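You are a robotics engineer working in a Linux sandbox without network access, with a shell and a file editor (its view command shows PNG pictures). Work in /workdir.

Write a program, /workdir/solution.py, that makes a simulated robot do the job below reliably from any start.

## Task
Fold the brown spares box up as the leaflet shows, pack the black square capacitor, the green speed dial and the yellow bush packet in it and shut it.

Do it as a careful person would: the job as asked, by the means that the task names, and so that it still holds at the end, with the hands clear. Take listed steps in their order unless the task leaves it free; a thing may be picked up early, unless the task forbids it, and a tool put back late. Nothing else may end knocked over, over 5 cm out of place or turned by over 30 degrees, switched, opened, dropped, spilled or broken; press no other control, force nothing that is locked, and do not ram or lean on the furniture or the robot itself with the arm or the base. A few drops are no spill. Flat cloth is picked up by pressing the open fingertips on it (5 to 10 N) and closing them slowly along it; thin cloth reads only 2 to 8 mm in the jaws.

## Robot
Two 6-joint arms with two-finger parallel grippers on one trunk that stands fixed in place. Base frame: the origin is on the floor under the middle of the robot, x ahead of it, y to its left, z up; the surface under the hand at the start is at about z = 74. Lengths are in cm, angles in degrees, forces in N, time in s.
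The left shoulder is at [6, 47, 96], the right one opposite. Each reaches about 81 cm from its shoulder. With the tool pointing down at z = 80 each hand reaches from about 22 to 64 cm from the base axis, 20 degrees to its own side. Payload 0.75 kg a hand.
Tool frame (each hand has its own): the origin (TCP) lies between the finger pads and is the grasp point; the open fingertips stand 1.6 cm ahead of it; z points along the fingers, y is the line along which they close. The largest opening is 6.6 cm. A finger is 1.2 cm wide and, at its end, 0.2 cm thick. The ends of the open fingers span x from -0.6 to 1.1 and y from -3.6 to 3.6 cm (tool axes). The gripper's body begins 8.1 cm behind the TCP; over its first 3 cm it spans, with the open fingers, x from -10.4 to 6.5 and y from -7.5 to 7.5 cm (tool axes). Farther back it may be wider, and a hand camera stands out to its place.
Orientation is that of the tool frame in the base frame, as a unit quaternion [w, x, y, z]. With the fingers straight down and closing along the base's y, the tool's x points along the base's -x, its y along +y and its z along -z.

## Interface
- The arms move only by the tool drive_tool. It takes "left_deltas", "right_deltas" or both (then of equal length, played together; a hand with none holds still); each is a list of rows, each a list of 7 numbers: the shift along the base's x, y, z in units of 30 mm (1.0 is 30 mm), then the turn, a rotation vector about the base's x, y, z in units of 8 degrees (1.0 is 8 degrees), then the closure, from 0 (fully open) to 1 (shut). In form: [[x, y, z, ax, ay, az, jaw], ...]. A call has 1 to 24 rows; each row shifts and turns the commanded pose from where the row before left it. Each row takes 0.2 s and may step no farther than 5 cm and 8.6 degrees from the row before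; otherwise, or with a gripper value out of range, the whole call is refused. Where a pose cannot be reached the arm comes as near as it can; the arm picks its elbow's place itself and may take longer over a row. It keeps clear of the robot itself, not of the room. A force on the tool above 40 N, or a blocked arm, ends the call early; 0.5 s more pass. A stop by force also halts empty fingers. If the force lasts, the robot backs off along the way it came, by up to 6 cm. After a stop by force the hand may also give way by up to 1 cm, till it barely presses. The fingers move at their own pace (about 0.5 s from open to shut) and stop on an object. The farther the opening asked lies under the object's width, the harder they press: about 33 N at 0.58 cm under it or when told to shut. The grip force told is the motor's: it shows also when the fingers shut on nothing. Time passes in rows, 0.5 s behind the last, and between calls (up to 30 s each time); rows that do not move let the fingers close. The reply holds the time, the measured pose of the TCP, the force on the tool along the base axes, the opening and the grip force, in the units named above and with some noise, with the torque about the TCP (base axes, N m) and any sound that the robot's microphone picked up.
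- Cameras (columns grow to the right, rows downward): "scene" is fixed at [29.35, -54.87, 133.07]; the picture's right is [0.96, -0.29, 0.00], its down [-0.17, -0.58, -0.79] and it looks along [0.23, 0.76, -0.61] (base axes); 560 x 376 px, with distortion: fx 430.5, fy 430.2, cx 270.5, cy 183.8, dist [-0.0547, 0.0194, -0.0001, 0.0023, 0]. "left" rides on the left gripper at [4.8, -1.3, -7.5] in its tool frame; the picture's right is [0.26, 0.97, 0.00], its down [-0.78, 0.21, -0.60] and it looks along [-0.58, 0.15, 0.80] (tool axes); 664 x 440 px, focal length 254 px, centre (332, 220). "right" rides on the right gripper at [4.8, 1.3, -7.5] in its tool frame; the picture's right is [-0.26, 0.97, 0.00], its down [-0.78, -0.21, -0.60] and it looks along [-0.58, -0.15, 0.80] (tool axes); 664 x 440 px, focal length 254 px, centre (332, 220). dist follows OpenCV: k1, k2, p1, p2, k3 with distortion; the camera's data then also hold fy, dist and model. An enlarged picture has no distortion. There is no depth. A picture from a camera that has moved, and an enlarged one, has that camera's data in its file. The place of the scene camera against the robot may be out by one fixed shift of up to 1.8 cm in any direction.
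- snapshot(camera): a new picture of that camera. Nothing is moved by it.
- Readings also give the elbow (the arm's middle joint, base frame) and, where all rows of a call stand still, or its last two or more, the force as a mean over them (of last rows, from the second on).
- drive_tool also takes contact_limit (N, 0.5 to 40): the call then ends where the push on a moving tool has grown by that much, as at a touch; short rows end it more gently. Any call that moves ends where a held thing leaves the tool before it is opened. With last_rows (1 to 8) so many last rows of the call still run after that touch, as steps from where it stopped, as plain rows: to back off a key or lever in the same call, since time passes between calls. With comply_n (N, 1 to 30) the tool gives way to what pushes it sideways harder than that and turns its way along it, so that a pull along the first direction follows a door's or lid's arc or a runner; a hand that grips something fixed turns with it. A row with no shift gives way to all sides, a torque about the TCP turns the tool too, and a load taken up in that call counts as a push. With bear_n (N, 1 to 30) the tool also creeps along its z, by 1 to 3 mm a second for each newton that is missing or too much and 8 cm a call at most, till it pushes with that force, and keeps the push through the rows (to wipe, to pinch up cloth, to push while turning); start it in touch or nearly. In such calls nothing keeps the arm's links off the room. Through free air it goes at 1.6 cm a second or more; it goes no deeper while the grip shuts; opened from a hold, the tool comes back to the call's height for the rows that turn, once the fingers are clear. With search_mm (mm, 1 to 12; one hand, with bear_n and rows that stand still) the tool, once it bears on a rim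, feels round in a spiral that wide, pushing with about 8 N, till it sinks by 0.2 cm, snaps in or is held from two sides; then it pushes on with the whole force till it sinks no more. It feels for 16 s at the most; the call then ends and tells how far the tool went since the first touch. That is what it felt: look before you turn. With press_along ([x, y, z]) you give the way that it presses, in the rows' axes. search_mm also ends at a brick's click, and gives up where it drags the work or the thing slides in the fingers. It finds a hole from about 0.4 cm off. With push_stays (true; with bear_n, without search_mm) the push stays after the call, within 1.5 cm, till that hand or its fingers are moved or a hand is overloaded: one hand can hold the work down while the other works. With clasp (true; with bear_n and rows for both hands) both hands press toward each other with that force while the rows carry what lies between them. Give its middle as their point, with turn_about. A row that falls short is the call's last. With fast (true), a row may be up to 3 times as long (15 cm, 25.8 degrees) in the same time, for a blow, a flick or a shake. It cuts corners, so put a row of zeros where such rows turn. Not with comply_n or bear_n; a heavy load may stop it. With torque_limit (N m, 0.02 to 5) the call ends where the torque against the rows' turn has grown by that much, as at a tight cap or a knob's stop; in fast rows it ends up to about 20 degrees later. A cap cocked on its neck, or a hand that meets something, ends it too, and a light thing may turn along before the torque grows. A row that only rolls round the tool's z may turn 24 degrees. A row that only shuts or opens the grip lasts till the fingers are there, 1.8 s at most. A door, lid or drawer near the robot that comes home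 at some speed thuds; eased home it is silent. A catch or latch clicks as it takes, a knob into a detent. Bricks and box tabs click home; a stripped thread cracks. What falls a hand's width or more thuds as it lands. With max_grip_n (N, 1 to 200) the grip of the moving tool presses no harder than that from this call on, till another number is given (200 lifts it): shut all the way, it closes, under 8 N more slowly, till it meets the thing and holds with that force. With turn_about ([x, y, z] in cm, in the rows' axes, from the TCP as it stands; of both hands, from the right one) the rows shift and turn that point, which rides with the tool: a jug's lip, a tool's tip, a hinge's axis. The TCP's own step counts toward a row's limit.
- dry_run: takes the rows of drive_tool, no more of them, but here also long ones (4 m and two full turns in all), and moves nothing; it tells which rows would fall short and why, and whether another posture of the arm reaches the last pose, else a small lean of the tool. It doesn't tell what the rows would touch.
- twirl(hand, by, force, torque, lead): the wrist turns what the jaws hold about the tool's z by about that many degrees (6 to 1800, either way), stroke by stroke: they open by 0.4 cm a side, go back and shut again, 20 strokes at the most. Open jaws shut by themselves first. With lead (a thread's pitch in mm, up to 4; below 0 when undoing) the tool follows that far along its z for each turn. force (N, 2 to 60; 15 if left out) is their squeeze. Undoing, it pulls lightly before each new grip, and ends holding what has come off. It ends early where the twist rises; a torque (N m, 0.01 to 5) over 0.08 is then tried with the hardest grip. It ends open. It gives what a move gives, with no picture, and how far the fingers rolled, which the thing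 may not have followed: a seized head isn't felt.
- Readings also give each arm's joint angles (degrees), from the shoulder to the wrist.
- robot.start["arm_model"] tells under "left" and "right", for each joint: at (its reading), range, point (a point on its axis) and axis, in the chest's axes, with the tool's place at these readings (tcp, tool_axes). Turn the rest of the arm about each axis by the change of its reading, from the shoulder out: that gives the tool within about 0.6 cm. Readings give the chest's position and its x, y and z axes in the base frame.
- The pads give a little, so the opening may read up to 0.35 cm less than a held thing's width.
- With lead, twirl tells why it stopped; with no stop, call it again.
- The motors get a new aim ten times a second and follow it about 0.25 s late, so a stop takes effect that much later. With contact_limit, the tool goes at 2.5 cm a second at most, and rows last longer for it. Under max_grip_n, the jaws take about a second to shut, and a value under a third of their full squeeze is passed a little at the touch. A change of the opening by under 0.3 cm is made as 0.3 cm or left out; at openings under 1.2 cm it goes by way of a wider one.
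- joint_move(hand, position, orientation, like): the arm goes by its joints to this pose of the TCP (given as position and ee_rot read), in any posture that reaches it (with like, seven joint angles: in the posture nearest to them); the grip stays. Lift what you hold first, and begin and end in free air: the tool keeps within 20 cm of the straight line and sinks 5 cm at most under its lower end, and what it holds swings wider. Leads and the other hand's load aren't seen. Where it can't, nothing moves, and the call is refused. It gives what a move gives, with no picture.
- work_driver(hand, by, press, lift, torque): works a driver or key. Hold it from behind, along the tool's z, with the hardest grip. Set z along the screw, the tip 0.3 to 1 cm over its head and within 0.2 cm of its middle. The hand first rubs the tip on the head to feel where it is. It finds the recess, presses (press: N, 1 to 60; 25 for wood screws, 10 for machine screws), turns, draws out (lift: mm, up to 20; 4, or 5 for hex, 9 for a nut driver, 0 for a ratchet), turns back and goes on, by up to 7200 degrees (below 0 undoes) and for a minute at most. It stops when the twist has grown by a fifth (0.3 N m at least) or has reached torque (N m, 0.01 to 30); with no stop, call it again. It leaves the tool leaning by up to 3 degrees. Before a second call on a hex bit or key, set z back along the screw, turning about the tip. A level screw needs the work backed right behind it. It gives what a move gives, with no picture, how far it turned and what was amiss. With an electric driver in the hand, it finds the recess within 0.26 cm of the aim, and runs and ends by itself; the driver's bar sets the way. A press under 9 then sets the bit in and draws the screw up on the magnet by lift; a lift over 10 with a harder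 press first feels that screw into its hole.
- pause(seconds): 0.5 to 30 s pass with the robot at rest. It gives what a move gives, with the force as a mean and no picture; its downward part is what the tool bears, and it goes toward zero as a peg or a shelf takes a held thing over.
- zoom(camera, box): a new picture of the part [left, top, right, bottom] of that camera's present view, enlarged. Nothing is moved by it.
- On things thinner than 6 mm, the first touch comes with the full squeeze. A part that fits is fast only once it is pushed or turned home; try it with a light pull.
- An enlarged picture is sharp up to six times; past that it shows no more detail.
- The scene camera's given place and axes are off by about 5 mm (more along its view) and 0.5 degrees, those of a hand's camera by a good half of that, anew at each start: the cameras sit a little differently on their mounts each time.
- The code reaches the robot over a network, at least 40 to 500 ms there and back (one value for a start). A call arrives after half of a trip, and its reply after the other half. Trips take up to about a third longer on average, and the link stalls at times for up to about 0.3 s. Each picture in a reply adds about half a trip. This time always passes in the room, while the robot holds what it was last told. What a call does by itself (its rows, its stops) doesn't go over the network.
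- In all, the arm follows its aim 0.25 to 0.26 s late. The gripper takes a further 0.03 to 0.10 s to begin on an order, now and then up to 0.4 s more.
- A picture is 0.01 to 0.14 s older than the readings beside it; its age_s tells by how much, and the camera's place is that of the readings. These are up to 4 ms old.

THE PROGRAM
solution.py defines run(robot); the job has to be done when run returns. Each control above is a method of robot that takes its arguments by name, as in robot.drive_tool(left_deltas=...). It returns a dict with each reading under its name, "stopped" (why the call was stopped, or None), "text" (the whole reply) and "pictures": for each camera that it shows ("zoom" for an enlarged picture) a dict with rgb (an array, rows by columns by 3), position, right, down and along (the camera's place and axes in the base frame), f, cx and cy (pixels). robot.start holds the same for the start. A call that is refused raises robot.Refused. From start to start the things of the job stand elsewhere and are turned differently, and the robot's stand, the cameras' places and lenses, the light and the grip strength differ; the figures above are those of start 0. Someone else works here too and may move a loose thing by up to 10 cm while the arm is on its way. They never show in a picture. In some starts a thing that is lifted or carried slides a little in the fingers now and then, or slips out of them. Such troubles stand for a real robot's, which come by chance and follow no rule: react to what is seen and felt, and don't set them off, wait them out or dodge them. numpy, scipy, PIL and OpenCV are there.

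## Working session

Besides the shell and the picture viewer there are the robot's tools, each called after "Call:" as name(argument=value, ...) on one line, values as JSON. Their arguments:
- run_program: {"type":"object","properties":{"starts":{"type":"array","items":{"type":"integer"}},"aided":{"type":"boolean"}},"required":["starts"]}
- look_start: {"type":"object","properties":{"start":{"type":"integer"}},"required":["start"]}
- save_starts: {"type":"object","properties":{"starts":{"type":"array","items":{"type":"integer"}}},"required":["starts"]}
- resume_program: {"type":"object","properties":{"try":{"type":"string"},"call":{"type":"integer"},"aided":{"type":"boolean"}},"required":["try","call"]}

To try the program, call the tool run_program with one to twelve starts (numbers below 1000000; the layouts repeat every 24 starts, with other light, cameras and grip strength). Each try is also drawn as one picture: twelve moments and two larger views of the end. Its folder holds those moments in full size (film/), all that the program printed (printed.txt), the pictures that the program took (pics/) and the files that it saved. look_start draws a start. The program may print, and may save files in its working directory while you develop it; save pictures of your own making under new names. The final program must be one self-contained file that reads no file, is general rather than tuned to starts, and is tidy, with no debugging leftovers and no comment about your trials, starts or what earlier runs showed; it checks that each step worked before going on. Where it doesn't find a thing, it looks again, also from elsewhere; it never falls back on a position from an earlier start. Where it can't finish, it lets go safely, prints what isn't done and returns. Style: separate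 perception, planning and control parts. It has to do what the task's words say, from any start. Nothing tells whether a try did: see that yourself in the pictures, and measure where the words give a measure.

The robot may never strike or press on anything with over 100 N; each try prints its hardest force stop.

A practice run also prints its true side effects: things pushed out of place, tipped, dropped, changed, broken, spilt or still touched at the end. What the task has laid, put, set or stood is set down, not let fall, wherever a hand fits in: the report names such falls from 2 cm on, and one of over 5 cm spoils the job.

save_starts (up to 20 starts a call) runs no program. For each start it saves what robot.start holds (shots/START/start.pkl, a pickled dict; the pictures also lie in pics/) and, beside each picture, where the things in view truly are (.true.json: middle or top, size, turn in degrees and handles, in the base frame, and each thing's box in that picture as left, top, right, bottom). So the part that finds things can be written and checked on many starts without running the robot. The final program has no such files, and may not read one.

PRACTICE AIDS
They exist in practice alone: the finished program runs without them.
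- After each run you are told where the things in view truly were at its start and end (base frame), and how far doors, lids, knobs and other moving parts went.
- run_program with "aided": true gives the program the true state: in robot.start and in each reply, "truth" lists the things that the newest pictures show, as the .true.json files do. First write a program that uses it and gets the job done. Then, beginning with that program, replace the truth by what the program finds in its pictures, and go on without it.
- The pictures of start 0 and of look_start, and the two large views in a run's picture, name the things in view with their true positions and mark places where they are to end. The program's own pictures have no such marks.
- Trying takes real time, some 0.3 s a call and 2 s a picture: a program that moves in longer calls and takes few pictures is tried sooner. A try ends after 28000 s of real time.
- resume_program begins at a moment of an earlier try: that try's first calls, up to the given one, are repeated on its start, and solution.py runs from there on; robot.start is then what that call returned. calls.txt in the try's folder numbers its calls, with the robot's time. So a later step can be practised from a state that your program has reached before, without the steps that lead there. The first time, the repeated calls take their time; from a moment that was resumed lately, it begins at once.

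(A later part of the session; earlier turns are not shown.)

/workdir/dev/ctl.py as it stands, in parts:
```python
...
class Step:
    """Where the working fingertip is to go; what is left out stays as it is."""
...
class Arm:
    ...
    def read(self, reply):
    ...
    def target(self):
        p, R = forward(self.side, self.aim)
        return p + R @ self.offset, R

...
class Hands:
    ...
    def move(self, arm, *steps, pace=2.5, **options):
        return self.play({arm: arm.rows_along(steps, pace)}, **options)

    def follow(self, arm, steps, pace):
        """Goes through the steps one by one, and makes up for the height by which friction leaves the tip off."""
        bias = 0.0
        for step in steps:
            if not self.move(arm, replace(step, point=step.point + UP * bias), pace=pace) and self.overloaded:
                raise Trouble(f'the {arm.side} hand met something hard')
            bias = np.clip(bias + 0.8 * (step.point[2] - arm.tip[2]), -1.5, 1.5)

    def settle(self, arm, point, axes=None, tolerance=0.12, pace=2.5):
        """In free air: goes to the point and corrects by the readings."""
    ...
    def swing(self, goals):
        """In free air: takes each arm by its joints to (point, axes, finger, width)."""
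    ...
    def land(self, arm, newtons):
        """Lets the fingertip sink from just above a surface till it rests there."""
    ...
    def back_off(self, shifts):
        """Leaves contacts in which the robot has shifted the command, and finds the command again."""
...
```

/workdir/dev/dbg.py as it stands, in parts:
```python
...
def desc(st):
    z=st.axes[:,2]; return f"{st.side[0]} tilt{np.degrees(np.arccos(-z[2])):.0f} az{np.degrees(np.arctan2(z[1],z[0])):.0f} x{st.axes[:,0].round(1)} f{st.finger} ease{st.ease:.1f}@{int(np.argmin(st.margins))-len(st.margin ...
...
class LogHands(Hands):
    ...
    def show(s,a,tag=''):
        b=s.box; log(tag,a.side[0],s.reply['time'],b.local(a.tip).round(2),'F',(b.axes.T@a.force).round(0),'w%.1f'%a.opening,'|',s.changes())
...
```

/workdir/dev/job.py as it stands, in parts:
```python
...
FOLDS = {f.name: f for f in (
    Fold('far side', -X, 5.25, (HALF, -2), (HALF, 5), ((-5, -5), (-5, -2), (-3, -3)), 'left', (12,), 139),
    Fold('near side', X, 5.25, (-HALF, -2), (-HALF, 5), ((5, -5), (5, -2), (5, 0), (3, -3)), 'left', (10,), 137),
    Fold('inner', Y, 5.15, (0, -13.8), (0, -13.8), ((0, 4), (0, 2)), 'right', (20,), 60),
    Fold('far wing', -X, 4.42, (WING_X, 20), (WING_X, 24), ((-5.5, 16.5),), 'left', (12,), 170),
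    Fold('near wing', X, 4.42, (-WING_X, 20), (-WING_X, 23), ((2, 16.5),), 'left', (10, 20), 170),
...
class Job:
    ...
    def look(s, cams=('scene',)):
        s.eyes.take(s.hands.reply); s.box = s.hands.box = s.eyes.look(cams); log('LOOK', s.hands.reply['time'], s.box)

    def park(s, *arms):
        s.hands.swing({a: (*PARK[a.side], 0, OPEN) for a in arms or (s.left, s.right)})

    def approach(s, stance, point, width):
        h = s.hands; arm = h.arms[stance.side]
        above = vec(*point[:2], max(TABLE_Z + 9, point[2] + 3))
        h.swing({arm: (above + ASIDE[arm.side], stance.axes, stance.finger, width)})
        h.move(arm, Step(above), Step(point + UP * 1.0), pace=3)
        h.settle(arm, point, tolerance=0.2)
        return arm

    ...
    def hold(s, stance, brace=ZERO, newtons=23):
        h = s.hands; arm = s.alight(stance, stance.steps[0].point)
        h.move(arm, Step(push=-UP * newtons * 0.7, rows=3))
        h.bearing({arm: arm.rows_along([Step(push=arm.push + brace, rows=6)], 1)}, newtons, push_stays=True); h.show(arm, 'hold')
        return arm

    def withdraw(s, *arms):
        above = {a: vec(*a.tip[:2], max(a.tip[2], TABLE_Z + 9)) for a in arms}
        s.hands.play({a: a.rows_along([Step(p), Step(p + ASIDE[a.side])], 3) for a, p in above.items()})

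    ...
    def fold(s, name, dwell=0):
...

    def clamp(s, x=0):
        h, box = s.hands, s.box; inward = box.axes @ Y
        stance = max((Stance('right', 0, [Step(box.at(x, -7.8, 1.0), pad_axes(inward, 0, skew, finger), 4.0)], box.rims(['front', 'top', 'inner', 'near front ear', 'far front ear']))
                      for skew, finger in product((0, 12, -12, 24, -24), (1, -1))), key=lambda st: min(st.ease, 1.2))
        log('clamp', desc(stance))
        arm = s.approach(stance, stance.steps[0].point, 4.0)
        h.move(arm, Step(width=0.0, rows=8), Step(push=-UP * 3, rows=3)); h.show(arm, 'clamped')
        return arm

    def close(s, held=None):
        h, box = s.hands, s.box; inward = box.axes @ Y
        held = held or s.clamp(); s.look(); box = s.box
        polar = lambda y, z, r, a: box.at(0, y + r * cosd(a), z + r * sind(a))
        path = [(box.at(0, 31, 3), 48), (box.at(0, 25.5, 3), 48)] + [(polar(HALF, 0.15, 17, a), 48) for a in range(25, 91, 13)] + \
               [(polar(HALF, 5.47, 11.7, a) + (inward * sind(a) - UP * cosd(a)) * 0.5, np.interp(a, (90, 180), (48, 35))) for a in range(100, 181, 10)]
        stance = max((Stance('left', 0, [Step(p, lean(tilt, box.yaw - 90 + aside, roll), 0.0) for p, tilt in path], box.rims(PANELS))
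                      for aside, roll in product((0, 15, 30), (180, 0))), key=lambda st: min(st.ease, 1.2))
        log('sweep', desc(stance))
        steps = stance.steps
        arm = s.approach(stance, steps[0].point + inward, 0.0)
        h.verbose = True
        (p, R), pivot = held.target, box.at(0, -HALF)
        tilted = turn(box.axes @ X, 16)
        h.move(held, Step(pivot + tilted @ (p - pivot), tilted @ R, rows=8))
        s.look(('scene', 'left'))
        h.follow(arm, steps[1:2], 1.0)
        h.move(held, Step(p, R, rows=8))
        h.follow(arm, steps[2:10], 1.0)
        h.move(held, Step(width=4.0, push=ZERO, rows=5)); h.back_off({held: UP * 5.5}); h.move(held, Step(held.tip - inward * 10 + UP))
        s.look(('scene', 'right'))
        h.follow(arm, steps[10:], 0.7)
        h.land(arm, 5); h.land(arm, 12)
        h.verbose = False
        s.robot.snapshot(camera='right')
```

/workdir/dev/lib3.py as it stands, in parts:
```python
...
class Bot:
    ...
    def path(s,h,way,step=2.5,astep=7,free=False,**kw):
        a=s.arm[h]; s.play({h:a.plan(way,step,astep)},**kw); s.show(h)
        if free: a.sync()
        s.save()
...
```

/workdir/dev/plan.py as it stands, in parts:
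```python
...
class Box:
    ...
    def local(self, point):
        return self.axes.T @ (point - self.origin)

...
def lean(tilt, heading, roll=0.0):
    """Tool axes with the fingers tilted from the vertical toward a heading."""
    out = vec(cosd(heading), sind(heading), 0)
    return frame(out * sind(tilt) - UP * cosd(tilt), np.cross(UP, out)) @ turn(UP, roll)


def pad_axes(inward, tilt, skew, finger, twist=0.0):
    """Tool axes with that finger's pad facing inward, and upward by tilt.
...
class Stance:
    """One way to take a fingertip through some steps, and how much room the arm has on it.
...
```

Call:
resume_program(try="060_start20", call=758, aided=true)

```text
start 20: the program crashed; ended at 1402 s after 35 calls; force stops 1, the hardest at 40 N; side effects: parcel back is still touched; parcel flap is still touched; picture: runs/062_start20/film.png
truly, at the start (base frame, cm): brown spares box middle [32.2, 10.9, 74.1], turned -4.0 degrees; black square capacitor middle [59.7, 26.1, 74.9], turned -129.0 degrees; brown spares box inside top [32.2, 11.0, 74.3], turned -4.0 degrees; green speed dial middle [59.6, 6.0, 74.9], turned 142.0 degrees; yellow bush packet middle [53.8, 14.3, 74.9], turned 174.0 degrees; brown spares box inner wall middle [31.0, -5.8, 74.1], turned to -0.0 degrees (shut 90.0, open 0.0); brown spares box wall top middle [31.2, -2.9, 74.1], turned to -0.0 degrees (shut 90.0, open 0.0); brown spares box front wall middle [31.4, 0.1, 74.1], turned to -0.0 degrees (shut 90.0, open 0.0); brown spares box right front ear middle [42.2, -0.7, 74.1], turned to -0.0 degrees (shut 90.0, open 0.0); brown spares box left front ear middle [20.7, 1.0, 74.1], turned to -0.0 degrees (shut 90.0, open 0.0); brown spares box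 right side middle [43.0, 10.1, 74.1], turned to -0.0 degrees (shut 90.0, open 0.0); brown spares box right lid wing middle [43.6, 31.5, 74.1], turned to 0.0 degrees (shut 90.0, open 0.0); brown spares box lid middle [33.8, 31.9, 74.1], turned to 0.0 degrees (shut 90.0, open 0.0); small folded blue t-shirt middle [40.0, -32.0, 77.1], turned -89.0 degrees; brown spares box right back ear middle [43.8, 20.8, 74.1], turned to 0.0 degrees (shut 90.0, open 0.0); brown spares box back wall middle [33.0, 21.7, 74.1], turned to -0.0 degrees (shut 90.0, open 0.0)
truly, at the end (base frame, cm): brown spares box middle [45.2, -8.5, 79.5], turned 0.0 degrees; black square capacitor middle [59.7, 26.1, 74.9], turned -129.0 degrees; brown spares box inside top [45.2, -8.5, 79.7], turned 0.0 degrees; green speed dial middle [59.6, 6.0, 74.9], turned 142.0 degrees; yellow bush packet middle [56.1, 12.8, 74.9], turned -157.0 degrees; brown spares box back wall middle [45.2, -4.3, 86.9], turned to 91.1 degrees (shut 90.0, open 0.0); brown spares box wall top middle [45.2, -17.9, 78.2], turned to 77.5 degrees (shut 90.0, open 0.0); brown spares box lid middle [45.2, -11.4, 94.3], turned to 1.1 degrees (shut 90.0, open 0.0); brown spares box inner wall middle [45.2, -15.9, 76.6], turned to 101.6 degrees (shut 90.0, open 0.0); brown spares box front wall middle [45.2, -16.4, 76.0], turned to 89.6 degrees (shut 90.0, open 0.0); brown spares box left lid wing middle [37.9, -13.1, 93.2], turned to 102.9 degrees (shut 90.0, open 0.0); brown spares box left side middle [36.9, -10.3, 81.5], turned to 88.4 degrees (shut 90.0, open 0.0); small folded blue t-shirt middle [40.0, -32.0, 77.1], turned -89.0 degrees; small folded grey t-shirt middle [40.3, -31.6, 75.0], turned -91.0 degrees; brown spares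 box lid flap middle [45.2, -17.1, 97.6], turned to 127.2 degrees (shut 90.0, open 0.0); leaflet middle [77.7, 14.0, 87.3], turned -90.0 degrees
truly, parts that move: brown spares box inner wall turns from 90 (shut) to 0 (open) degrees: -0 at the start, -0 to 101.6 on the way, 101.6 at the end; brown spares box wall top turns from 90 (shut) to 0 (open) degrees: -0 at the start, -0 to 78.8 on the way, 77.5 at the end; brown spares box front wall turns from 90 (shut) to 0 (open) degrees: -0 at the start, -0 to 90.4 on the way, 89.6 at the end; brown spares box right front ear turns from 90 (shut) to 0 (open) degrees: -0 at the start, -0 to -0 on the way, -0 at the end; brown spares box left front ear turns from 90 (shut) to 0 (open) degrees: -0 at the start, -0 to 89.6 on the way, 89.6 at the end; brown spares box right side turns from 90 (shut) to 0 (open) degrees: -0 at the start, -0 to 88.7 on the way, 88.7 at the end; brown spares box right lid wing turns from 90 (shut) to 0 (open) degrees: 0 at the start, 0 to 103.2 on the way, 103 at the end; brown spares box lid turns from 90 (shut) to 0 (open) degrees: 0 at the start, -0.5 to 16 on the way, 1.1 at the end
Traceback (most recent call last):
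  File "solution.py", line 5, in run
    s.close()
    ~~~~~~~^^
  File "/workdir/dev/job.py", line 329, in close
    h.follow(arm, steps[10:], 0.7)
    ~~~~~~~~^^^^^^^^^^^^^^^^^^^^^^
  File "/workdir/dev/ctl.py", line 176, in follow
    raise Trouble(f'the {arm.side} hand met something hard')
ctl.Trouble: the left hand met something hard
```

```bash
cd /workdir; dev/L
```

```text
## runs/062_start20
LOOK 1348.0 box(42.7,-3.2,5) front=90 top=79 inner=100 flap=103 ns=89 nfe=90 nbe=91 nw=103 fs=89 ffe=90 fbe=96 fw=103
clamp r tilt0 az180 x[1.  0.1 0. ] f0 ease2.2@-2
clamped r 1361.2 [-0.01 -7.86  0.93] F [-6. -4.  5.] w0.8 | FW=90 IW=102 WT=79 LFE=90 LS=89 RS=89 RBE=96 LBE=91 box[42.8,-3.2] y5.0
LOOK 1361.2 box(42.8,-3.2,5) front=90 top=79 inner=102 flap=103 ns=89 nfe=90 nbe=91 nw=103 fs=89 ffe=90 fbe=96 fw=103
sweep l tilt48 az-85 x[-0.1  0.7 -0.7] f0 ease1.7@-2
 r 1370.5 [-0.17 -8.11  0.95] F [5. 4. 5.] w0.8 | FL=103 LW=103 RW=103 box[42.9,-3.5,76.2] y4.0 t15
LOOK 1370.5 box(42.9,-3.5,4) front=90 top=79 inner=102 flap=103 ns=89 nfe=90 nbe=91 nw=103 fs=89 ffe=90 fbe=96 fw=103
 l 1373.3 [-0.42 25.85  2.83] F [-3.  1.  3.] w0.0 | box[42.9,-3.5,76.3] y4.0 t15
 r 1375.6 [-0.05 -7.7   0.95] F [-4. -4.  7.] w0.8 | LID=10 BW=12 box[43.0,-3.3,74.3] y4.0 t1
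 l 1377.3 [-0.35 24.1   6.81] F [ 1.  1. -3.] w0.0 | LID=13 BW=21
 l 1379.1 [-0.29 22.13 10.4 ] F [ 1.  0. -4.] w0.0 | LID=12 BW=32 box[43.0,-3.3,74.4] y4.0 t1
 l 1380.6 [-0.17 19.37 13.33] F [ 0.  1. -4.] w0.0 | BW=43
 l 1382.3 [-0.04 16.17 15.33] F [-3.  3.  0.] w0.0 | BW=54 box[43.0,-3.3,74.3] y4.0 t1
 l 1383.8 [ 0.03 12.6  16.73] F [-3.  4.  0.] w0.0 | LID=11 BW=68
 l 1385.3 [ 0.23  8.76 17.07] F [-4.  3.  1.] w0.0 | LID=10 BW=82
 l 1386.5 [ 0.19  7.2  17.07] F [-4.  3.  1.] w0.0 | BW=88
 l 1387.8 [ 0.41  5.3  16.71] F [-4.  5.  1.] w0.0 | LID=16 BW=90
 r 1390.3 [ 0.04 -7.76  0.76] F [-4. -4.  2.] w4.0 | LID=9 WT=78 BW=87 box[43.2,-4.6,75.1] y3.0 t7
 r 1392.3 [ 0.09 -7.92  5.52] F [ 0.  0. -2.] w4.0 | BW=90 box[43.2,-5.2] y4.0
 r 1394.0 [  0.32 -17.84   6.97] F [ 5.  2. -2.] w4.0 | LID=7 BW=74 box[44.1,-6.6,75.9] y0.0 t14
LOOK 1394.0 box(44.1,-6.6,0) front=90 top=78 inner=102 back=74 lid=7 flap=103 ns=89 nfe=90 nbe=91 nw=103 fs=89 ffe=90 fbe=96 fw=103
 l 1396.2 [-1.1   6.47 15.03] F [-3.  4. -0.] w0.0 | LID=5 BW=69 box[44.1,-7.2,77.6] y0.0 t26
 l 1397.5 [-1.07  4.74 14.63] F [-4.  6.  1.] w0.0 | BW=67 LID=4 box[44.1,-7.9,78.8] y0.0 t36
 l 1398.8 [-0.96  3.16 13.44] F [-5.  7.  2.] w0.0 | BW=90 LBE=92 box[44.1,-7.8,78.6] y0.0 t34
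 l 1400.2 [ 0.04  2.04 14.1 ] F [-10.  16.  19.] w0.0 | BW=92 LBE=122 LID=3 LS=88 FL=106 box[44.9,-8.1,79.1] y0.0 t38
TXT 1401.9 ['stopped in row 5 (left hand): the force on the tool passed its limit at 40 N (the readings are from after the stop); the commanded pose is now the measured one']
 l 1401.9 [ 0.63  1.07 14.77] F [ 1. -0.  2.] w0.0 | BW=91 LBE=113 LID=1 FL=128 box[45.2,-8.5,79.5] y0.0 t42
    h.follow(arm, steps[10:], 0.7)
    ~~~~~~~~^^^^^^^^^^^^^^^^^^^^^^
  File "/workdir/dev/ctl.py", line 176, in follow
    raise Trouble(f'the {arm.side} hand met something hard')
```

```bash
cd /workdir
python3 - <<'E'
s=open('/workdir/dev/job.py').read()
i=s.index('    def clamp(s'); k=s.index('    def close(s')
s=s[:i]+'''    def clamp(s):
        h, box = s.hands, s.box; inward = box.axes @ Y
        tray = [n for n in PANELS if n not in ('lid', 'flap', 'near wing', 'far wing')]
        rims = np.vstack([Box(*box.origin[:2], box.yaw, box.angles | dict(back=90, lid=a)).rims(tray) for a in range(0, 51, 10)])
        stance = max((Stance('right', 0, [Step(box.at(x, -7.8, 1.3), pad_axes(inward, 0, skew, finger), 3.0)], rims)
                      for x, skew, finger in product((-4, -5), (-25, -32, -40), (1, -1))), key=lambda st: min(st.ease, 1.2))
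        log('clamp', desc(stance), box.local(stance.steps[0].point))
        point = stance.steps[0].point
        arm = s.approach(stance, point - stance.axes[:, 2] * 7.5, 3.0)
        h.settle(arm, point, pace=1.5, tolerance=0.2)
        h.move(arm, Step(width=0.0, rows=8), Step(push=-UP * 3, rows=3)); h.show(arm, 'clamped')
        return arm

'''+s[k:]
s=s.replace('''        h.follow(arm, steps[2:10], 1.0)
        h.move(held, Step(width=4.0, push=ZERO, rows=5)); h.back_off({held: UP * 5.5}); h.move(held, Step(held.tip - inward * 10 + UP))
        s.look(('scene', 'right'))
        h.follow(arm, steps[10:], 0.7)''','''        h.follow(arm, steps[2:13], 1.0)
        h.move(held, Step(width=2.5, push=ZERO, rows=5)); h.back_off({held: -held.axes[:, 2] * 8}); h.move(held, Step(held.tip - inward * 10 + UP))
        s.look(('scene', 'right'))
        h.follow(arm, steps[13:], 0.7)''')
open('/workdir/dev/job.py','w').write(s)
E
cd dev; python3 - <<'E'
from job import *
box=Box(42.7,-3.2,5,{'front':90,'top':79,'inner':100,'flap':103,'near wing':103,'far wing':103,'near side':89,'far side':89}); inward=box.axes@Y
tray = [n for n in PANELS if n not in ('lid', 'flap', 'near wing', 'far wing')]
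rims = np.vstack([Box(*box.origin[:2], box.yaw, box.angles | dict(back=90, lid=a)).rims(tray) for a in range(0, 51, 10)])
for x, skew, finger in product((-4, -5), (-25, -32, -40), (1, -1)):
    print(x,desc(Stance('right', 0, [Step(box.at(x, -7.8, 1.3), pad_axes(inward, 0, skew, finger), 3.0)], rims)))
E
```

```text
-4 r tilt25 az5 x[0.9 0.1 0.4] f0 ease0.0@-1
-4 r tilt25 az5 x[-0.9 -0.1 -0.4] f0 ease-0.2@-1
-4 r tilt32 az5 x[0.8 0.1 0.5] f0 ease0.4@-1
-4 r tilt32 az5 x[-0.8 -0.1 -0.5] f0 ease0.3@-1
-4 r tilt40 az5 x[0.8 0.1 0.6] f0 ease0.8@-1
-4 r tilt40 az5 x[-0.8 -0.1 -0.6] f0 ease0.8@-1
-5 r tilt25 az5 x[0.9 0.1 0.4] f0 ease0.4@-1
-5 r tilt25 az5 x[-0.9 -0.1 -0.4] f0 ease0.1@-1
-5 r tilt32 az5 x[0.8 0.1 0.5] f0 ease0.8@-1
-5 r tilt32 az5 x[-0.8 -0.1 -0.5] f0 ease0.7@-1
-5 r tilt40 az5 x[0.8 0.1 0.6] f0 ease1.0@-1
-5 r tilt40 az5 x[-0.8 -0.1 -0.6] f0 ease0.8@-1
```

Call:
resume_program(try="060_start20", call=758, aided=true)

```text
start 20: the program crashed; ended at 1360 s after 7 calls; force stops 1, the hardest at 40 N; side effects: parcel left side is still touched; picture: runs/063_start20/film.png
truly, at the start (base frame, cm): brown spares box middle [32.2, 10.9, 74.1], turned -4.0 degrees; black square capacitor middle [59.7, 26.1, 74.9], turned -129.0 degrees; brown spares box inside top [32.2, 11.0, 74.3], turned -4.0 degrees; green speed dial middle [59.6, 6.0, 74.9], turned 142.0 degrees; yellow bush packet middle [53.8, 14.3, 74.9], turned 174.0 degrees; brown spares box inner wall middle [31.0, -5.8, 74.1], turned to -0.0 degrees (shut 90.0, open 0.0); brown spares box wall top middle [31.2, -2.9, 74.1], turned to -0.0 degrees (shut 90.0, open 0.0); brown spares box front wall middle [31.4, 0.1, 74.1], turned to -0.0 degrees (shut 90.0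, open 0.0); brown spares box right front ear middle [42.2, -0.7, 74.1], turned to -0.0 degrees (shut 90.0, open 0.0); brown spares box left front ear middle [20.7, 1.0, 74.1], turned to -0.0 degrees (shut 90.0, open 0.0); brown spares box right side middle [43.0, 10.1, 74.1], turned to -0.0 degrees (shut 90.0, open 0.0); brown spares box right lid wing middle [43.6, 31.5, 74.1], turned to 0.0 degrees (shut 90.0, open 0.0); brown spares box lid middle [33.8, 31.9, 74.1], turned to 0.0 degrees (shut 90.0, open 0.0); small folded blue t-shirt middle [40.0, -32.0, 77.1], turned -89.0 degrees; brown spares box right back ear middle [43.8, 20.8, 74.1], turned to 0.0 degrees (shut 90.0, open 0.0); brown spares box back wall middle [33.0, 21.7, 74.1], turned to -0.0 degrees (shut 90.0, open 0.0)
truly, at the end (base frame, cm): brown spares box middle [46.4, -0.8, 74.1], turned 4.0 degrees; black square capacitor middle [59.7, 26.1, 74.9], turned -129.0 degrees; brown spares box inside top [46.4, -0.6, 74.3], turned 4.0 degrees; green speed dial middle [59.6, 6.0, 74.9], turned 142.0 degrees; yellow bush packet middle [56.4, 12.9, 74.9], turned -160.0 degrees; brown spares box left front ear middle [41.7, -8.9, 76.7], turned to 89.6 degrees (shut 90.0, open 0.0); brown spares box left side middle [38.3, -1.3, 76.8], turned to 91.4 degrees (shut 90.0, open 0.0); brown spares box wall top middle [46.9, -8.6, 79.5], turned to 78.7 degrees (shut 90.0, open 0.0); brown spares box inner wall middle [46.8, -8.2, 77.0], turned to 100.4 degrees (shut 90.0, open 0.0); brown spares box front wall middle [46.9, -9.0, 76.8], turned to 89.6 degrees (shut 90.0, open 0.0); brown spares box left back ear middle [40.8, 6.6, 76.7], turned to 91.4 degrees (shut 90.0, open 0.0); brown spares box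 right side middle [54.6, -0.3, 76.8], turned to 88.7 degrees (shut 90.0, open 0.0); brown spares box right back ear middle [51.2, 7.1, 76.9], turned to 95.6 degrees (shut 90.0, open 0.0); brown spares box back wall middle [45.7, 10.0, 74.2], turned to 0.0 degrees (shut 90.0, open 0.0); small folded grey t-shirt middle [40.3, -31.6, 75.0], turned -91.0 degrees; small folded blue t-shirt middle [40.0, -32.0, 77.1], turned -89.0 degrees
truly, parts that move: brown spares box inner wall turns from 90 (shut) to 0 (open) degrees: -0 at the start, -0 to 100.4 on the way, 100.4 at the end; brown spares box wall top turns from 90 (shut) to 0 (open) degrees: -0 at the start, -0 to 78.7 on the way, 78.7 at the end; brown spares box front wall turns from 90 (shut) to 0 (open) degrees: -0 at the start, -0 to 89.6 on the way, 89.6 at the end; brown spares box right front ear turns from 90 (shut) to 0 (open) degrees: -0 at the start, -0 to -0 on the way, -0 at the end; brown spares box left front ear turns from 90 (shut) to 0 (open) degrees: -0 at the start, -0 to 89.6 on the way, 89.6 at the end; brown spares box right side turns from 90 (shut) to 0 (open) degrees: -0 at the start, -0 to 88.7 on the way, 88.7 at the end; brown spares box right lid wing turns from 90 (shut) to 0 (open) degrees: 0 at the start, 0 to 103.2 on the way, 103.2 at the end; brown spares box lid turns from 90 (shut) to 0 (open) degrees: 0 at the start, 0 to 0 on the way, 0 at the end
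Traceback (most recent call last):
  File "solution.py", line 5, in run
    s.close()
    ~~~~~~~^^
  File "/workdir/dev/job.py", line 314, in close
    held = held or s.clamp(); s.look(); box = s.box
                   ~~~~~~~^^
  File "/workdir/dev/job.py", line 308, in clamp
    h.settle(arm, point, pace=1.5, tolerance=0.2)
    ~~~~~~~~^^^^^^^^^^^^^^^^^^^^^^^^^^^^^^^^^^^^^
  File "/workdir/dev/ctl.py", line 184, in settle
    raise Trouble(f'the {arm.side} hand met something')
ctl.Trouble: the right hand met something
```

```bash
cd /workdir; dev/L | tail -22
```

```text
## runs/063_start20
LOOK 1348.0 box(42.7,-3.2,5) front=90 top=79 inner=100 flap=103 ns=89 nfe=90 nbe=91 nw=103 fs=89 ffe=90 fbe=96 fw=103
clamp r tilt40 az5 x[0.8 0.1 0.6] f0 ease1.0@-1 [-5.  -7.8  1.3]
TXT 1360.3 ['stopped in row 5 (right hand): the force on the tool passed its limit at 40 N (the readings are from after the stop); the commanded pose is now the measured one']
    held = held or s.clamp(); s.look(); box = s.box
                   ~~~~~~~^^
  File "/workdir/dev/job.py", line 308, in clamp
    h.settle(arm, point, pace=1.5, tolerance=0.2)
```

```bash
cd /workdir
python3 - <<'E'
s=open('/workdir/dev/job.py').read()
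i=s.index('    def clamp(s'); k=s.index('    def close(s')
s=s[:i]+'''    def clamp(s, x=0):
        h, box = s.hands, s.box; inward = box.axes @ Y
        stance = max((Stance('right', 0, [Step(box.at(x, -7.8, 1.0), pad_axes(inward, 0, skew, finger), 4.0)], box.rims(['front', 'top', 'inner', 'near front ear', 'far front ear']))
                      for skew, finger in product((0, 12, -12, 24, -24), (1, -1))), key=lambda st: min(st.ease, 1.2))
        log('clamp', desc(stance))
        arm = s.approach(stance, stance.steps[0].point, 4.0)
        h.move(arm, Step(width=0.0, rows=8), Step(push=-UP * 3, rows=3)); h.show(arm, 'clamped')
        return arm

'''+s[k:]
s=s.replace('''        h.follow(arm, steps[2:13], 1.0)
        h.move(held, Step(width=2.5, push=ZERO, rows=5)); h.back_off({held: -held.axes[:, 2] * 8}); h.move(held, Step(held.tip - inward * 10 + UP))
        s.look(('scene', 'right'))
''','''        h.follow(arm, steps[2:7], 1.0)
        h.move(arm, *steps[5:1:-1])
        h.move(held, Step(width=4.0, push=ZERO, rows=5)); h.back_off({held: UP * 7})
        h.verbose = False
        s.look()
        stance = max((Stance('right', 0, [Step(box.at(-6.9, -4.0, 5.5), lean(tilt, box.yaw + heading, roll), 0.0)], box.rims())
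                      for tilt, heading, roll in product((55, 60), (45, 30), (180, 0))), key=lambda st: min(st.ease, 1.2))
        log('steady', desc(stance))
        s.withdraw(held); s.hold(stance, newtons=14)
        h.verbose = True
        h.follow(arm, steps[3:13], 1.0)
        h.back_off({held: UP * 0.7 - held.axes[:, 2] * 5}); h.move(held, Step(held.tip - inward * 8 + UP * 3))
        s.look(('scene', 'right'))
''')
open('/workdir/dev/job.py','w').write(s)
E

```

```text
(no output)
```

Call:
resume_program(try="060_start20", call=758, aided=true)

```text
start 20: the program ran to its end; ended at 1440 s after 58 calls; force stops 0; side effects: parcel lid is still touched; picture: runs/064_start20/film.png
truly, at the start (base frame, cm): brown spares box middle [32.2, 10.9, 74.1], turned -4.0 degrees; black square capacitor middle [59.7, 26.1, 74.9], turned -129.0 degrees; brown spares box inside top [32.2, 11.0, 74.3], turned -4.0 degrees; green speed dial middle [59.6, 6.0, 74.9], turned 142.0 degrees; yellow bush packet middle [53.8, 14.3, 74.9], turned 174.0 degrees; brown spares box inner wall middle [31.0, -5.8, 74.1], turned to -0.0 degrees (shut 90.0, open 0.0); brown spares box wall top middle [31.2, -2.9, 74.1], turned to -0.0 degrees (shut 90.0, open 0.0); brown spares box front wall middle [31.4, 0.1, 74.1], turned to -0.0 degrees (shut 90.0, open 0.0); brown spares box right front ear middle [42.2, -0.7, 74.1], turned to -0.0 degrees (shut 90.0, open 0.0); brown spares box left front ear middle [20.7, 1.0, 74.1], turned to -0.0 degrees (shut 90.0, open 0.0); brown spares box right side middle [43.0, 10.1, 74.1], turned to -0.0 degrees (shut 90.0, open 0.0); brown spares box right lid wing middle [43.6, 31.5, 74.1], turned to 0.0 degrees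 (shut 90.0, open 0.0); brown spares box lid middle [33.8, 31.9, 74.1], turned to 0.0 degrees (shut 90.0, open 0.0); small folded blue t-shirt middle [40.0, -32.0, 77.1], turned -89.0 degrees; brown spares box right back ear middle [43.8, 20.8, 74.1], turned to 0.0 degrees (shut 90.0, open 0.0); brown spares box back wall middle [33.0, 21.7, 74.1], turned to -0.0 degrees (shut 90.0, open 0.0)
truly, at the end (base frame, cm): black square capacitor middle [59.7, 26.1, 74.9], turned -129.0 degrees; green speed dial middle [59.6, 6.0, 74.9], turned 142.0 degrees; yellow bush packet middle [56.1, 12.8, 74.9], turned -157.0 degrees; brown spares box lid middle [43.3, -4.4, 79.0], turned to 92.3 degrees (shut 90.0, open 0.0); brown spares box wall top middle [43.8, -12.6, 79.5], turned to 77.4 degrees (shut 90.0, open 0.0); brown spares box lid flap middle [43.7, -11.3, 76.5], turned to 103.5 degrees (shut 90.0, open 0.0); brown spares box inner wall middle [43.8, -12.3, 77.0], turned to 101.7 degrees (shut 90.0, open 0.0); brown spares box front wall middle [43.8, -13.0, 76.8], turned to 89.6 degrees (shut 90.0, open 0.0); brown spares box left lid wing middle [36.0, -5.1, 77.0], turned to 103.0 degrees (shut 90.0, open 0.0); brown spares box right side middle [51.4, -4.3, 76.8], turned to 89.9 degrees (shut 90.0, open 0.0); brown spares box left side middle [35.2, -5.4, 76.8], turned to 91.4 degrees (shut 90.0, open 0.0); brown spares box back wall middle [42.7, 3.3, 76.8], turned to 90.7 degrees (shut 90.0, open 0.0); small folded blue t-shirt middle [40.0, -32.0, 77.1], turned -89.0 degrees; small folded grey t-shirt middle [40.3, -31.6, 75.0], turned -91.0 degrees; leaflet middle [77.7, 14.0, 87.3], turned -90.0 degrees
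truly, parts that move: brown spares box inner wall turns from 90 (shut) to 0 (open) degrees: -0 at the start, -0 to 101.7 on the way, 101.7 at the end; brown spares box wall top turns from 90 (shut) to 0 (open) degrees: -0 at the start, -0 to 78.8 on the way, 77.4 at the end; brown spares box front wall turns from 90 (shut) to 0 (open) degrees: -0 at the start, -0 to 90.4 on the way, 89.6 at the end; brown spares box right front ear turns from 90 (shut) to 0 (open) degrees: -0 at the start, -0 to -0 on the way, -0 at the end; brown spares box left front ear turns from 90 (shut) to 0 (open) degrees: -0 at the start, -0 to 89.6 on the way, 89.6 at the end; brown spares box right side turns from 90 (shut) to 0 (open) degrees: -0 at the start, -0 to 89.9 on the way, 89.9 at the end; brown spares box right lid wing turns from 90 (shut) to 0 (open) degrees: 0 at the start, 0 to 103.2 on the way, 103 at the end; brown spares box lid turns from 90 (shut) to 0 (open) degrees: 0 at the start, -0.5 to 92.4 on the way, 92.3 at the end
```

```bash
cd /workdir; dev/L | tail -34
```

```text
LOOK 1370.5 box(42.9,-3.5,5) front=90 top=79 inner=102 flap=103 ns=89 nfe=90 nbe=91 nw=103 fs=89 ffe=90 fbe=96 fw=103
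 l 1373.3 [-0.04 26.    2.69] F [-3.  1.  2.] w0.0 | 
 r 1375.6 [-0.08 -7.62  0.84] F [-4. -5. 11.] w0.8 | LID=9 BW=12 box[42.8,-3.2,74.3] y5.0 t1
 l 1377.3 [ 0.04 24.22  6.87] F [ 1.  1. -3.] w0.0 | LID=13 BW=20 box[42.8,-3.2,74.4] y5.0 t2
 l 1379.1 [ 0.04 22.23 10.34] F [-1. -1. -3.] w0.0 | BW=31 box[42.9,-3.2,74.4] y4.0 t2
 l 1380.8 [ 0.09 19.49 13.26] F [ 1.  1. -3.] w0.0 | LID=12 BW=42
 l 1382.3 [ 0.25 16.33 15.44] F [-3.  3.  0.] w0.0 | BW=54
 l 1383.9 [ 0.2  12.73 16.65] F [-3.  3.  1.] w0.0 | LID=11 BW=68
 l 1386.2 [-0.09 24.15  7.1 ] F [ 0. -0.  2.] w0.0 | LID=2 BW=32 box[42.9,-3.2] y4.0
 r 1388.8 [-0.21 -7.8   0.38] F [-4. -3.  1.] w4.0 | WT=77 box[42.9,-3.1] y4.0
 r 1390.9 [-0.35 -7.83  6.44] F [ 0.  1. -3.] w4.0 | box[42.9,-3.2] y4.0
LOOK 1390.9 box(42.9,-3.2,4) front=90 top=77 inner=102 back=32 lid=2 flap=103 ns=89 nfe=90 nbe=91 nw=103 fs=89 ffe=90 fbe=96 fw=103
steady r tilt55 az35 x[0.5 0.3 0.8] f0 ease1.4@-1
hold r 1409.7 [-6.36 -3.68  5.55] F [-1. -3. 15.] w0.0 | LS=91 LID=1 box[43.0,-3.1] y4.0
 l 1411.2 [-0.39 22.02 10.08] F [-0.  1. -2.] w0.0 | LID=3 BW=40
 l 1412.9 [-0.12 19.24 13.04] F [ 0.  0. -4.] w0.0 | LID=5 BW=50
 l 1414.4 [ 0.06 16.06 15.37] F [ 0.  2. -2.] w0.0 | LID=6 BW=60
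 l 1415.9 [ 0.02 12.36 16.76] F [-3.  4.  1.] w0.0 | LID=8 BW=72
 l 1417.7 [ 0.15  8.55 17.08] F [-3.  3.  0.] w0.0 | BW=85
 l 1418.8 [ 0.24  7.06 17.04] F [-3.  3.  1.] w0.0 | BW=90
 l 1420.1 [ 0.37  5.2  16.66] F [-3.  4.  0.] w0.0 | LID=17
 l 1421.4 [ 0.36  3.36 15.81] F [-3.  5.  1.] w0.0 | LID=27
 l 1422.8 [ 0.37  1.44 14.61] F [-3.  5.  1.] w0.0 | LID=38 box[43.0,-3.1] y4.0
 l 1423.9 [ 0.39  0.03 13.3 ] F [-3.  6.  0.] w0.0 | LID=47
 r 1425.8 [-9.89 -5.88  8.71] F [ 1.  2. -4.] w0.0 | LID=46 box[42.9,-3.5] y4.0
 r 1427.3 [ -9.69 -13.72  11.89] F [ 2.  3. -2.] w0.0 | LID=45 box[42.9,-3.8] y4.0
LOOK 1427.3 box(42.9,-3.9,4) front=90 top=77 inner=102 back=90 lid=45 flap=103 ns=91 nfe=90 nbe=91 nw=103 fs=89 ffe=90 fbe=96 fw=103
 l 1429.7 [ 0.41 -0.71 11.  ] F [-2.  3.  2.] w0.0 | LID=59 box[43.0,-4.0] y4.0
 l 1431.0 [ 0.43 -1.45  9.56] F [-4.  5.  2.] w0.0 | LID=68 box[43.0,-4.2] y4.0
 l 1432.3 [ 0.45 -2.03  8.06] F [-3.  5.  2.] w0.0 | LID=78 box[43.0,-4.3] y4.0
 l 1433.7 [ 0.49 -2.45  6.03] F [-4.  6.  2.] w0.0 | LID=90 RBE=95 box[43.1,-4.4] y4.0
 l 1435.6 [ 0.5  -2.53  5.63] F [-3.  7.  6.] w0.0 | LID=92 RS=90 BW=91 RBE=96 box[43.1,-4.5] y4.0
 l 1437.6 [ 0.54 -2.59  5.65] F [-3.  5.  7.] w0.0 | 
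 l 1439.5 [ 0.67 -2.92  5.62] F [-4.  8. 13.] w0.0 | box[43.3,-4.8] y4.0
```

```bash
cd /workdir; cat > solution.py <<'E'
import sys; sys.path.insert(0,'/workdir/dev')
from job import *
def run(robot):
    j=s=Job(robot,'064_start20'); h=j.hands; l,r=j.left,j.right; box=j.box
    l.width=0; h.verbose=True
    h.back_off({l:UP*1.5})
    for i in range(6): h.move(l,Step(l.target[0]+UP*1.5+box.axes@Y*0.7))
    h.verbose=False
    s.withdraw(l); s.park(); s.look(('scene','left','right'))
    robot.pause(seconds=20); s.look()
E
tail -1 runs/064_start20/calls.txt
```

```text
816 1439.7 s snapshot
```

Call:
resume_program(try="064_start20", call=816, aided=true)

```text
start 20: the program ran to its end; ended at 1478 s after 16 calls; force stops 0; side effects: none; picture: runs/065_start20/film.png
truly, at the start (base frame, cm): brown spares box middle [32.2, 10.9, 74.1], turned -4.0 degrees; black square capacitor middle [59.7, 26.1, 74.9], turned -129.0 degrees; brown spares box inside top [32.2, 11.0, 74.3], turned -4.0 degrees; green speed dial middle [59.6, 6.0, 74.9], turned 142.0 degrees; yellow bush packet middle [53.8, 14.3, 74.9], turned 174.0 degrees; brown spares box inner wall middle [31.0, -5.8, 74.1], turned to -0.0 degrees (shut 90.0, open 0.0); brown spares box wall top middle [31.2, -2.9, 74.1], turned to -0.0 degrees (shut 90.0, open 0.0); brown spares box front wall middle [31.4, 0.1, 74.1], turned to -0.0 degrees (shut 90.0, open 0.0); brown spares box right front ear middle [42.2, -0.7, 74.1], turned to -0.0 degrees (shut 90.0, open 0.0); brown spares box left front ear middle [20.7, 1.0, 74.1], turned to -0.0 degrees (shut 90.0, open 0.0); brown spares box right side middle [43.0, 10.1, 74.1], turned to -0.0 degrees (shut 90.0, open 0.0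); brown spares box right lid wing middle [43.6, 31.5, 74.1], turned to 0.0 degrees (shut 90.0, open 0.0); brown spares box lid middle [33.8, 31.9, 74.1], turned to 0.0 degrees (shut 90.0, open 0.0); small folded blue t-shirt middle [40.0, -32.0, 77.1], turned -89.0 degrees; brown spares box right back ear middle [43.8, 20.8, 74.1], turned to 0.0 degrees (shut 90.0, open 0.0); brown spares box back wall middle [33.0, 21.7, 74.1], turned to -0.0 degrees (shut 90.0, open 0.0)
truly, at the end (base frame, cm): brown spares box middle [43.0, -4.4, 74.1], turned 4.0 degrees; black square capacitor middle [59.7, 26.1, 74.9], turned -129.0 degrees; brown spares box inside top [43.0, -4.2, 74.3], turned 4.0 degrees; green speed dial middle [59.6, 6.0, 74.9], turned 142.0 degrees; yellow bush packet middle [56.1, 12.8, 74.9], turned -157.0 degrees; brown spares box lid flap middle [42.6, 0.2, 91.8], turned to 100.6 degrees (shut 90.0, open 0.0); brown spares box left lid wing middle [35.2, 2.1, 85.3], turned to 102.9 degrees (shut 90.0, open 0.0); brown spares box wall top middle [43.5, -12.2, 79.5], turned to 77.4 degrees (shut 90.0, open 0.0); brown spares box inner wall middle [43.5, -11.8, 77.0], turned to 101.7 degrees (shut 90.0, open 0.0); brown spares box front wall middle [43.5, -12.6, 76.8], turned to 89.6 degrees (shut 90.0, open 0.0); brown spares box lid middle [42.3, 4.6, 85.6], turned to 56.1 degrees (shut 90.0, open 0.0); brown spares box left side middle [34.9, -5.0, 76.8], turned to 91.4 degrees (shut 90.0, open 0.0); brown spares box right lid wing middle [49.7, 3.1, 85.3], turned to 103.0 degrees (shut 90.0, open 0.0); small folded blue t-shirt middle [40.0, -32.0, 77.1], turned -89.0 degrees; small folded grey t-shirt middle [40.3, -31.6, 75.0], turned -91.0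 degrees; brown spares box left back ear middle [37.3, 3.0, 76.7], turned to 91.2 degrees (shut 90.0, open 0.0)
truly, parts that move: brown spares box inner wall turns from 90 (shut) to 0 (open) degrees: -0 at the start, -0 to 101.7 on the way, 101.7 at the end; brown spares box wall top turns from 90 (shut) to 0 (open) degrees: -0 at the start, -0 to 78.8 on the way, 77.4 at the end; brown spares box front wall turns from 90 (shut) to 0 (open) degrees: -0 at the start, -0 to 90.4 on the way, 89.6 at the end; brown spares box right front ear turns from 90 (shut) to 0 (open) degrees: -0 at the start, -0 to -0 on the way, -0 at the end; brown spares box left front ear turns from 90 (shut) to 0 (open) degrees: -0 at the start, -0 to 90 on the way, 89.6 at the end; brown spares box right side turns from 90 (shut) to 0 (open) degrees: -0 at the start, -0 to 89.9 on the way, 89.9 at the end; brown spares box right lid wing turns from 90 (shut) to 0 (open) degrees: 0 at the start, 0 to 103.2 on the way, 103 at the end; brown spares box lid turns from 90 (shut) to 0 (open) degrees: 0 at the start, -0.5 to 94.6 on the way, 56.1 at the end
```

```bash
cd /workdir; dev/L | tail -34
```

```text
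## runs/065_start20
LOOK 1439.7 box(43.3,-4.8,4) front=90 top=77 inner=102 back=91 lid=92 flap=104 ns=91 nfe=90 nbe=96 nw=103 fs=90 ffe=90 fbe=96 fw=103
 l 1441.5 [ 0.35 -1.74  5.68] F [1. 0. 2.] w0.0 | LID=95 WT=77 FL=101 IW=102 RW=103 FW=90 LW=103 RS=90 LS=91 LFE=90 BW=88 LBE=95 box[43.3,-4.8] y4.0
 l 1442.4 [-0.19 -0.98  5.85] F [ 5. -6. -3.] w0.0 | LID=94 LBE=93 box[42.9,-4.4] y4.0
 l 1443.3 [-0.28 -0.31  7.41] F [ 5. -6. -2.] w0.0 | LID=85 BW=87 box[42.9,-4.3] y4.0
 l 1444.3 [-0.18  0.44  8.84] F [ 4. -5. -2.] w0.0 | LID=75 BW=86
 l 1445.2 [-0.12  1.15 10.38] F [ 4. -6. -2.] w0.0 | LID=66 BW=84 box[42.9,-4.3] y4.0
 l 1446.1 [-0.11  1.77 11.94] F [ 4. -6. -2.] w0.0 | LID=59 BW=82 LBE=91 box[42.9,-4.3] y4.0
 l 1447.1 [-0.07  2.41 13.4 ] F [ 5. -5. -1.] w0.0 | LID=57 BW=78 box[43.0,-4.4] y4.0
LOOK 1455.7 box(43.0,-4.4,4) front=90 top=77 inner=102 back=52 lid=56 flap=101 ns=91 nfe=90 nbe=91 nw=103 fs=90 ffe=90 fbe=96 fw=103
LOOK 1455.7 box(43.0,-4.4,4) front=90 top=77 inner=102 back=52 lid=56 flap=101 ns=91 nfe=90 nbe=91 nw=103 fs=90 ffe=90 fbe=96 fw=103
```

```bash
cd /workdir
python3 - <<'E'
s=open('/workdir/dev/job.py').read()
s=s.replace('''        h.follow(arm, steps[13:], 0.7)
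        h.land(arm, 5); h.land(arm, 12)
''','''        h.follow(arm, steps[13:14], 0.7)
        s.pusher = arm, held, steps

    def tuck(s):
        h, box = s.hands, s.box; inward = box.axes @ Y
        arm, held, steps = s.pusher
        h.verbose = False
        h.swing({held: (box.at(0, -15, 10), lean(55, box.yaw + 75, 180), 0, 0.0)})
        h.settle(held, box.at(0, -11, 7.8))
        h.verbose = True
        h.follow(arm, steps[14:15], 0.7)
        s.look(('scene', 'right')); box = s.box
        h.follow(held, [Step(box.at(0, y, 7.8)) for y in (-8.5, -7.5, -6.8, -6.2)], 0.5)
        h.follow(arm, steps[15:16], 0.5)
        h.move(held, Step(held.tip - inward * 5 + UP))
        h.follow(arm, steps[16:], 0.7)
        h.land(arm, 5); h.land(arm, 12)
''')
open('/workdir/dev/job.py','w').write(s)
E
cat > solution.py <<'E'
import sys; sys.path.insert(0,'/workdir/dev')
from job import *
def run(robot):
    j=s=Job(robot,'060_start20'); h=j.hands; l,r=j.left,j.right; box=j.box
    for name in ('far wing','flap','near wing'):
        FOLDS[name].limit=150
        s.fold(name,dwell=0)
    s.close(); s.tuck()
E
dev/C 060_start20 1085.6
```

```text
602 1085.6 s drive_tool
603 1085.8 s snapshot
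604 1086.2 s snapshot
605 1086.5 s snapshot
```

Call:
resume_program(try="060_start20", call=602, aided=true)

```text
start 20: the program crashed; ended at 1397 s after 198 calls; force stops 1, the hardest at 49 N; side effects: parcel lid is still touched; picture: runs/066_start20/film.png
truly, at the start (base frame, cm): brown spares box middle [32.2, 10.9, 74.1], turned -4.0 degrees; black square capacitor middle [59.7, 26.1, 74.9], turned -129.0 degrees; brown spares box inside top [32.2, 11.0, 74.3], turned -4.0 degrees; green speed dial middle [59.6, 6.0, 74.9], turned 142.0 degrees; yellow bush packet middle [53.8, 14.3, 74.9], turned 174.0 degrees; brown spares box inner wall middle [31.0, -5.8, 74.1], turned to -0.0 degrees (shut 90.0, open 0.0); brown spares box wall top middle [31.2, -2.9, 74.1], turned to -0.0 degrees (shut 90.0, open 0.0); brown spares box front wall middle [31.4, 0.1, 74.1], turned to -0.0 degrees (shut 90.0, open 0.0); brown spares box right front ear middle [42.2, -0.7, 74.1], turned to -0.0 degrees (shut 90.0, open 0.0); brown spares box left front ear middle [20.7, 1.0, 74.1], turned to -0.0 degrees (shut 90.0, open 0.0); brown spares box right side middle [43.0, 10.1, 74.1], turned to -0.0 degrees (shut 90.0, open 0.0); brown spares box right lid wing middle [43.6, 31.5, 74.1], turned to 0.0 degrees (shut 90.0, open 0.0); brown spares box lid middle [33.8, 31.9, 74.1], turned to 0.0 degrees (shut 90.0, open 0.0); small folded blue t-shirt middle [40.0, -32.0, 77.1], turned -89.0 degrees; brown spares box right back ear middle [43.8, 20.8, 74.1], turned to 0.0 degrees (shut 90.0, open 0.0); brown spares box back wall middle [33.0, 21.7, 74.1], turned to -0.0 degrees (shut 90.0, open 0.0)
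truly, at the end (base frame, cm): black square capacitor middle [59.7, 26.1, 74.9], turned -129.0 degrees; green speed dial middle [59.6, 6.0, 74.9], turned 142.0 degrees; yellow bush packet middle [55.9, 12.8, 74.9], turned -157.0 degrees; brown spares box lid middle [44.1, -5.1, 85.3], turned to 39.2 degrees (shut 90.0, open 0.0); small folded blue t-shirt middle [39.5, -32.1, 77.1], turned -91.0 degrees; brown spares box lid flap middle [44.0, -11.9, 90.1], turned to 80.2 degrees (shut 90.0, open 0.0); brown spares box left lid wing middle [35.7, -6.7, 84.4], turned to 70.9 degrees (shut 90.0, open 0.0); small folded grey t-shirt middle [40.1, -31.6, 75.0], turned -94.0 degrees; brown spares box back wall middle [44.1, -0.2, 76.8], turned to 90.6 degrees (shut 90.0, open 0.0); brown spares box left side middle [35.9, -8.2, 76.8], turned to 90.2 degrees (shut 90.0, open 0.0); brown spares box inner wall middle [44.0, -15.8, 77.0], turned to 101.5 degrees (shut 90.0, open 0.0); leaflet middle [77.7, 14.0, 87.3], turned -90.0 degrees
truly, parts that move: brown spares box inner wall turns from 90 (shut) to 0 (open) degrees: -0 at the start, -0 to 101.6 on the way, 101.5 at the end; brown spares box wall top turns from 90 (shut) to 0 (open) degrees: -0 at the start, -0 to 81.6 on the way, 77.5 at the end; brown spares box front wall turns from 90 (shut) to 0 (open) degrees: -0 at the start, -0 to 90.5 on the way, 89.6 at the end; brown spares box right front ear turns from 90 (shut) to 0 (open) degrees: -0 at the start, -0 to 89.6 on the way, 89.6 at the end; brown spares box left front ear turns from 90 (shut) to 0 (open) degrees: -0 at the start, -0 to 89.6 on the way, 89.6 at the end; brown spares box right side turns from 90 (shut) to 0 (open) degrees: -0 at the start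, -0 to 88.9 on the way, 88.6 at the end; brown spares box right lid wing turns from 90 (shut) to 0 (open) degrees: 0 at the start, 0 to 157.3 on the way, 80.6 at the end; brown spares box lid turns from 90 (shut) to 0 (open) degrees: 0 at the start, -1.2 to 39.7 on the way, 39.2 at the end
Traceback (most recent call last):
  File "solution.py", line 8, in run
    s.close(); s.tuck()
               ~~~~~~^^
  File "/workdir/dev/job.py", line 346, in tuck
    h.swing({held: (box.at(0, -15, 10), lean(55, box.yaw + 75, 180), 0, 0.0)})
    ~~~~~~~^^^^^^^^^^^^^^^^^^^^^^^^^^^^^^^^^^^^^^^^^^^^^^^^^^^^^^^^^^^^^^^^^^^
  File "/workdir/dev/ctl.py", line 197, in swing
    raise Trouble('a hand met something on its way')
ctl.Trouble: a hand met something on its way
```

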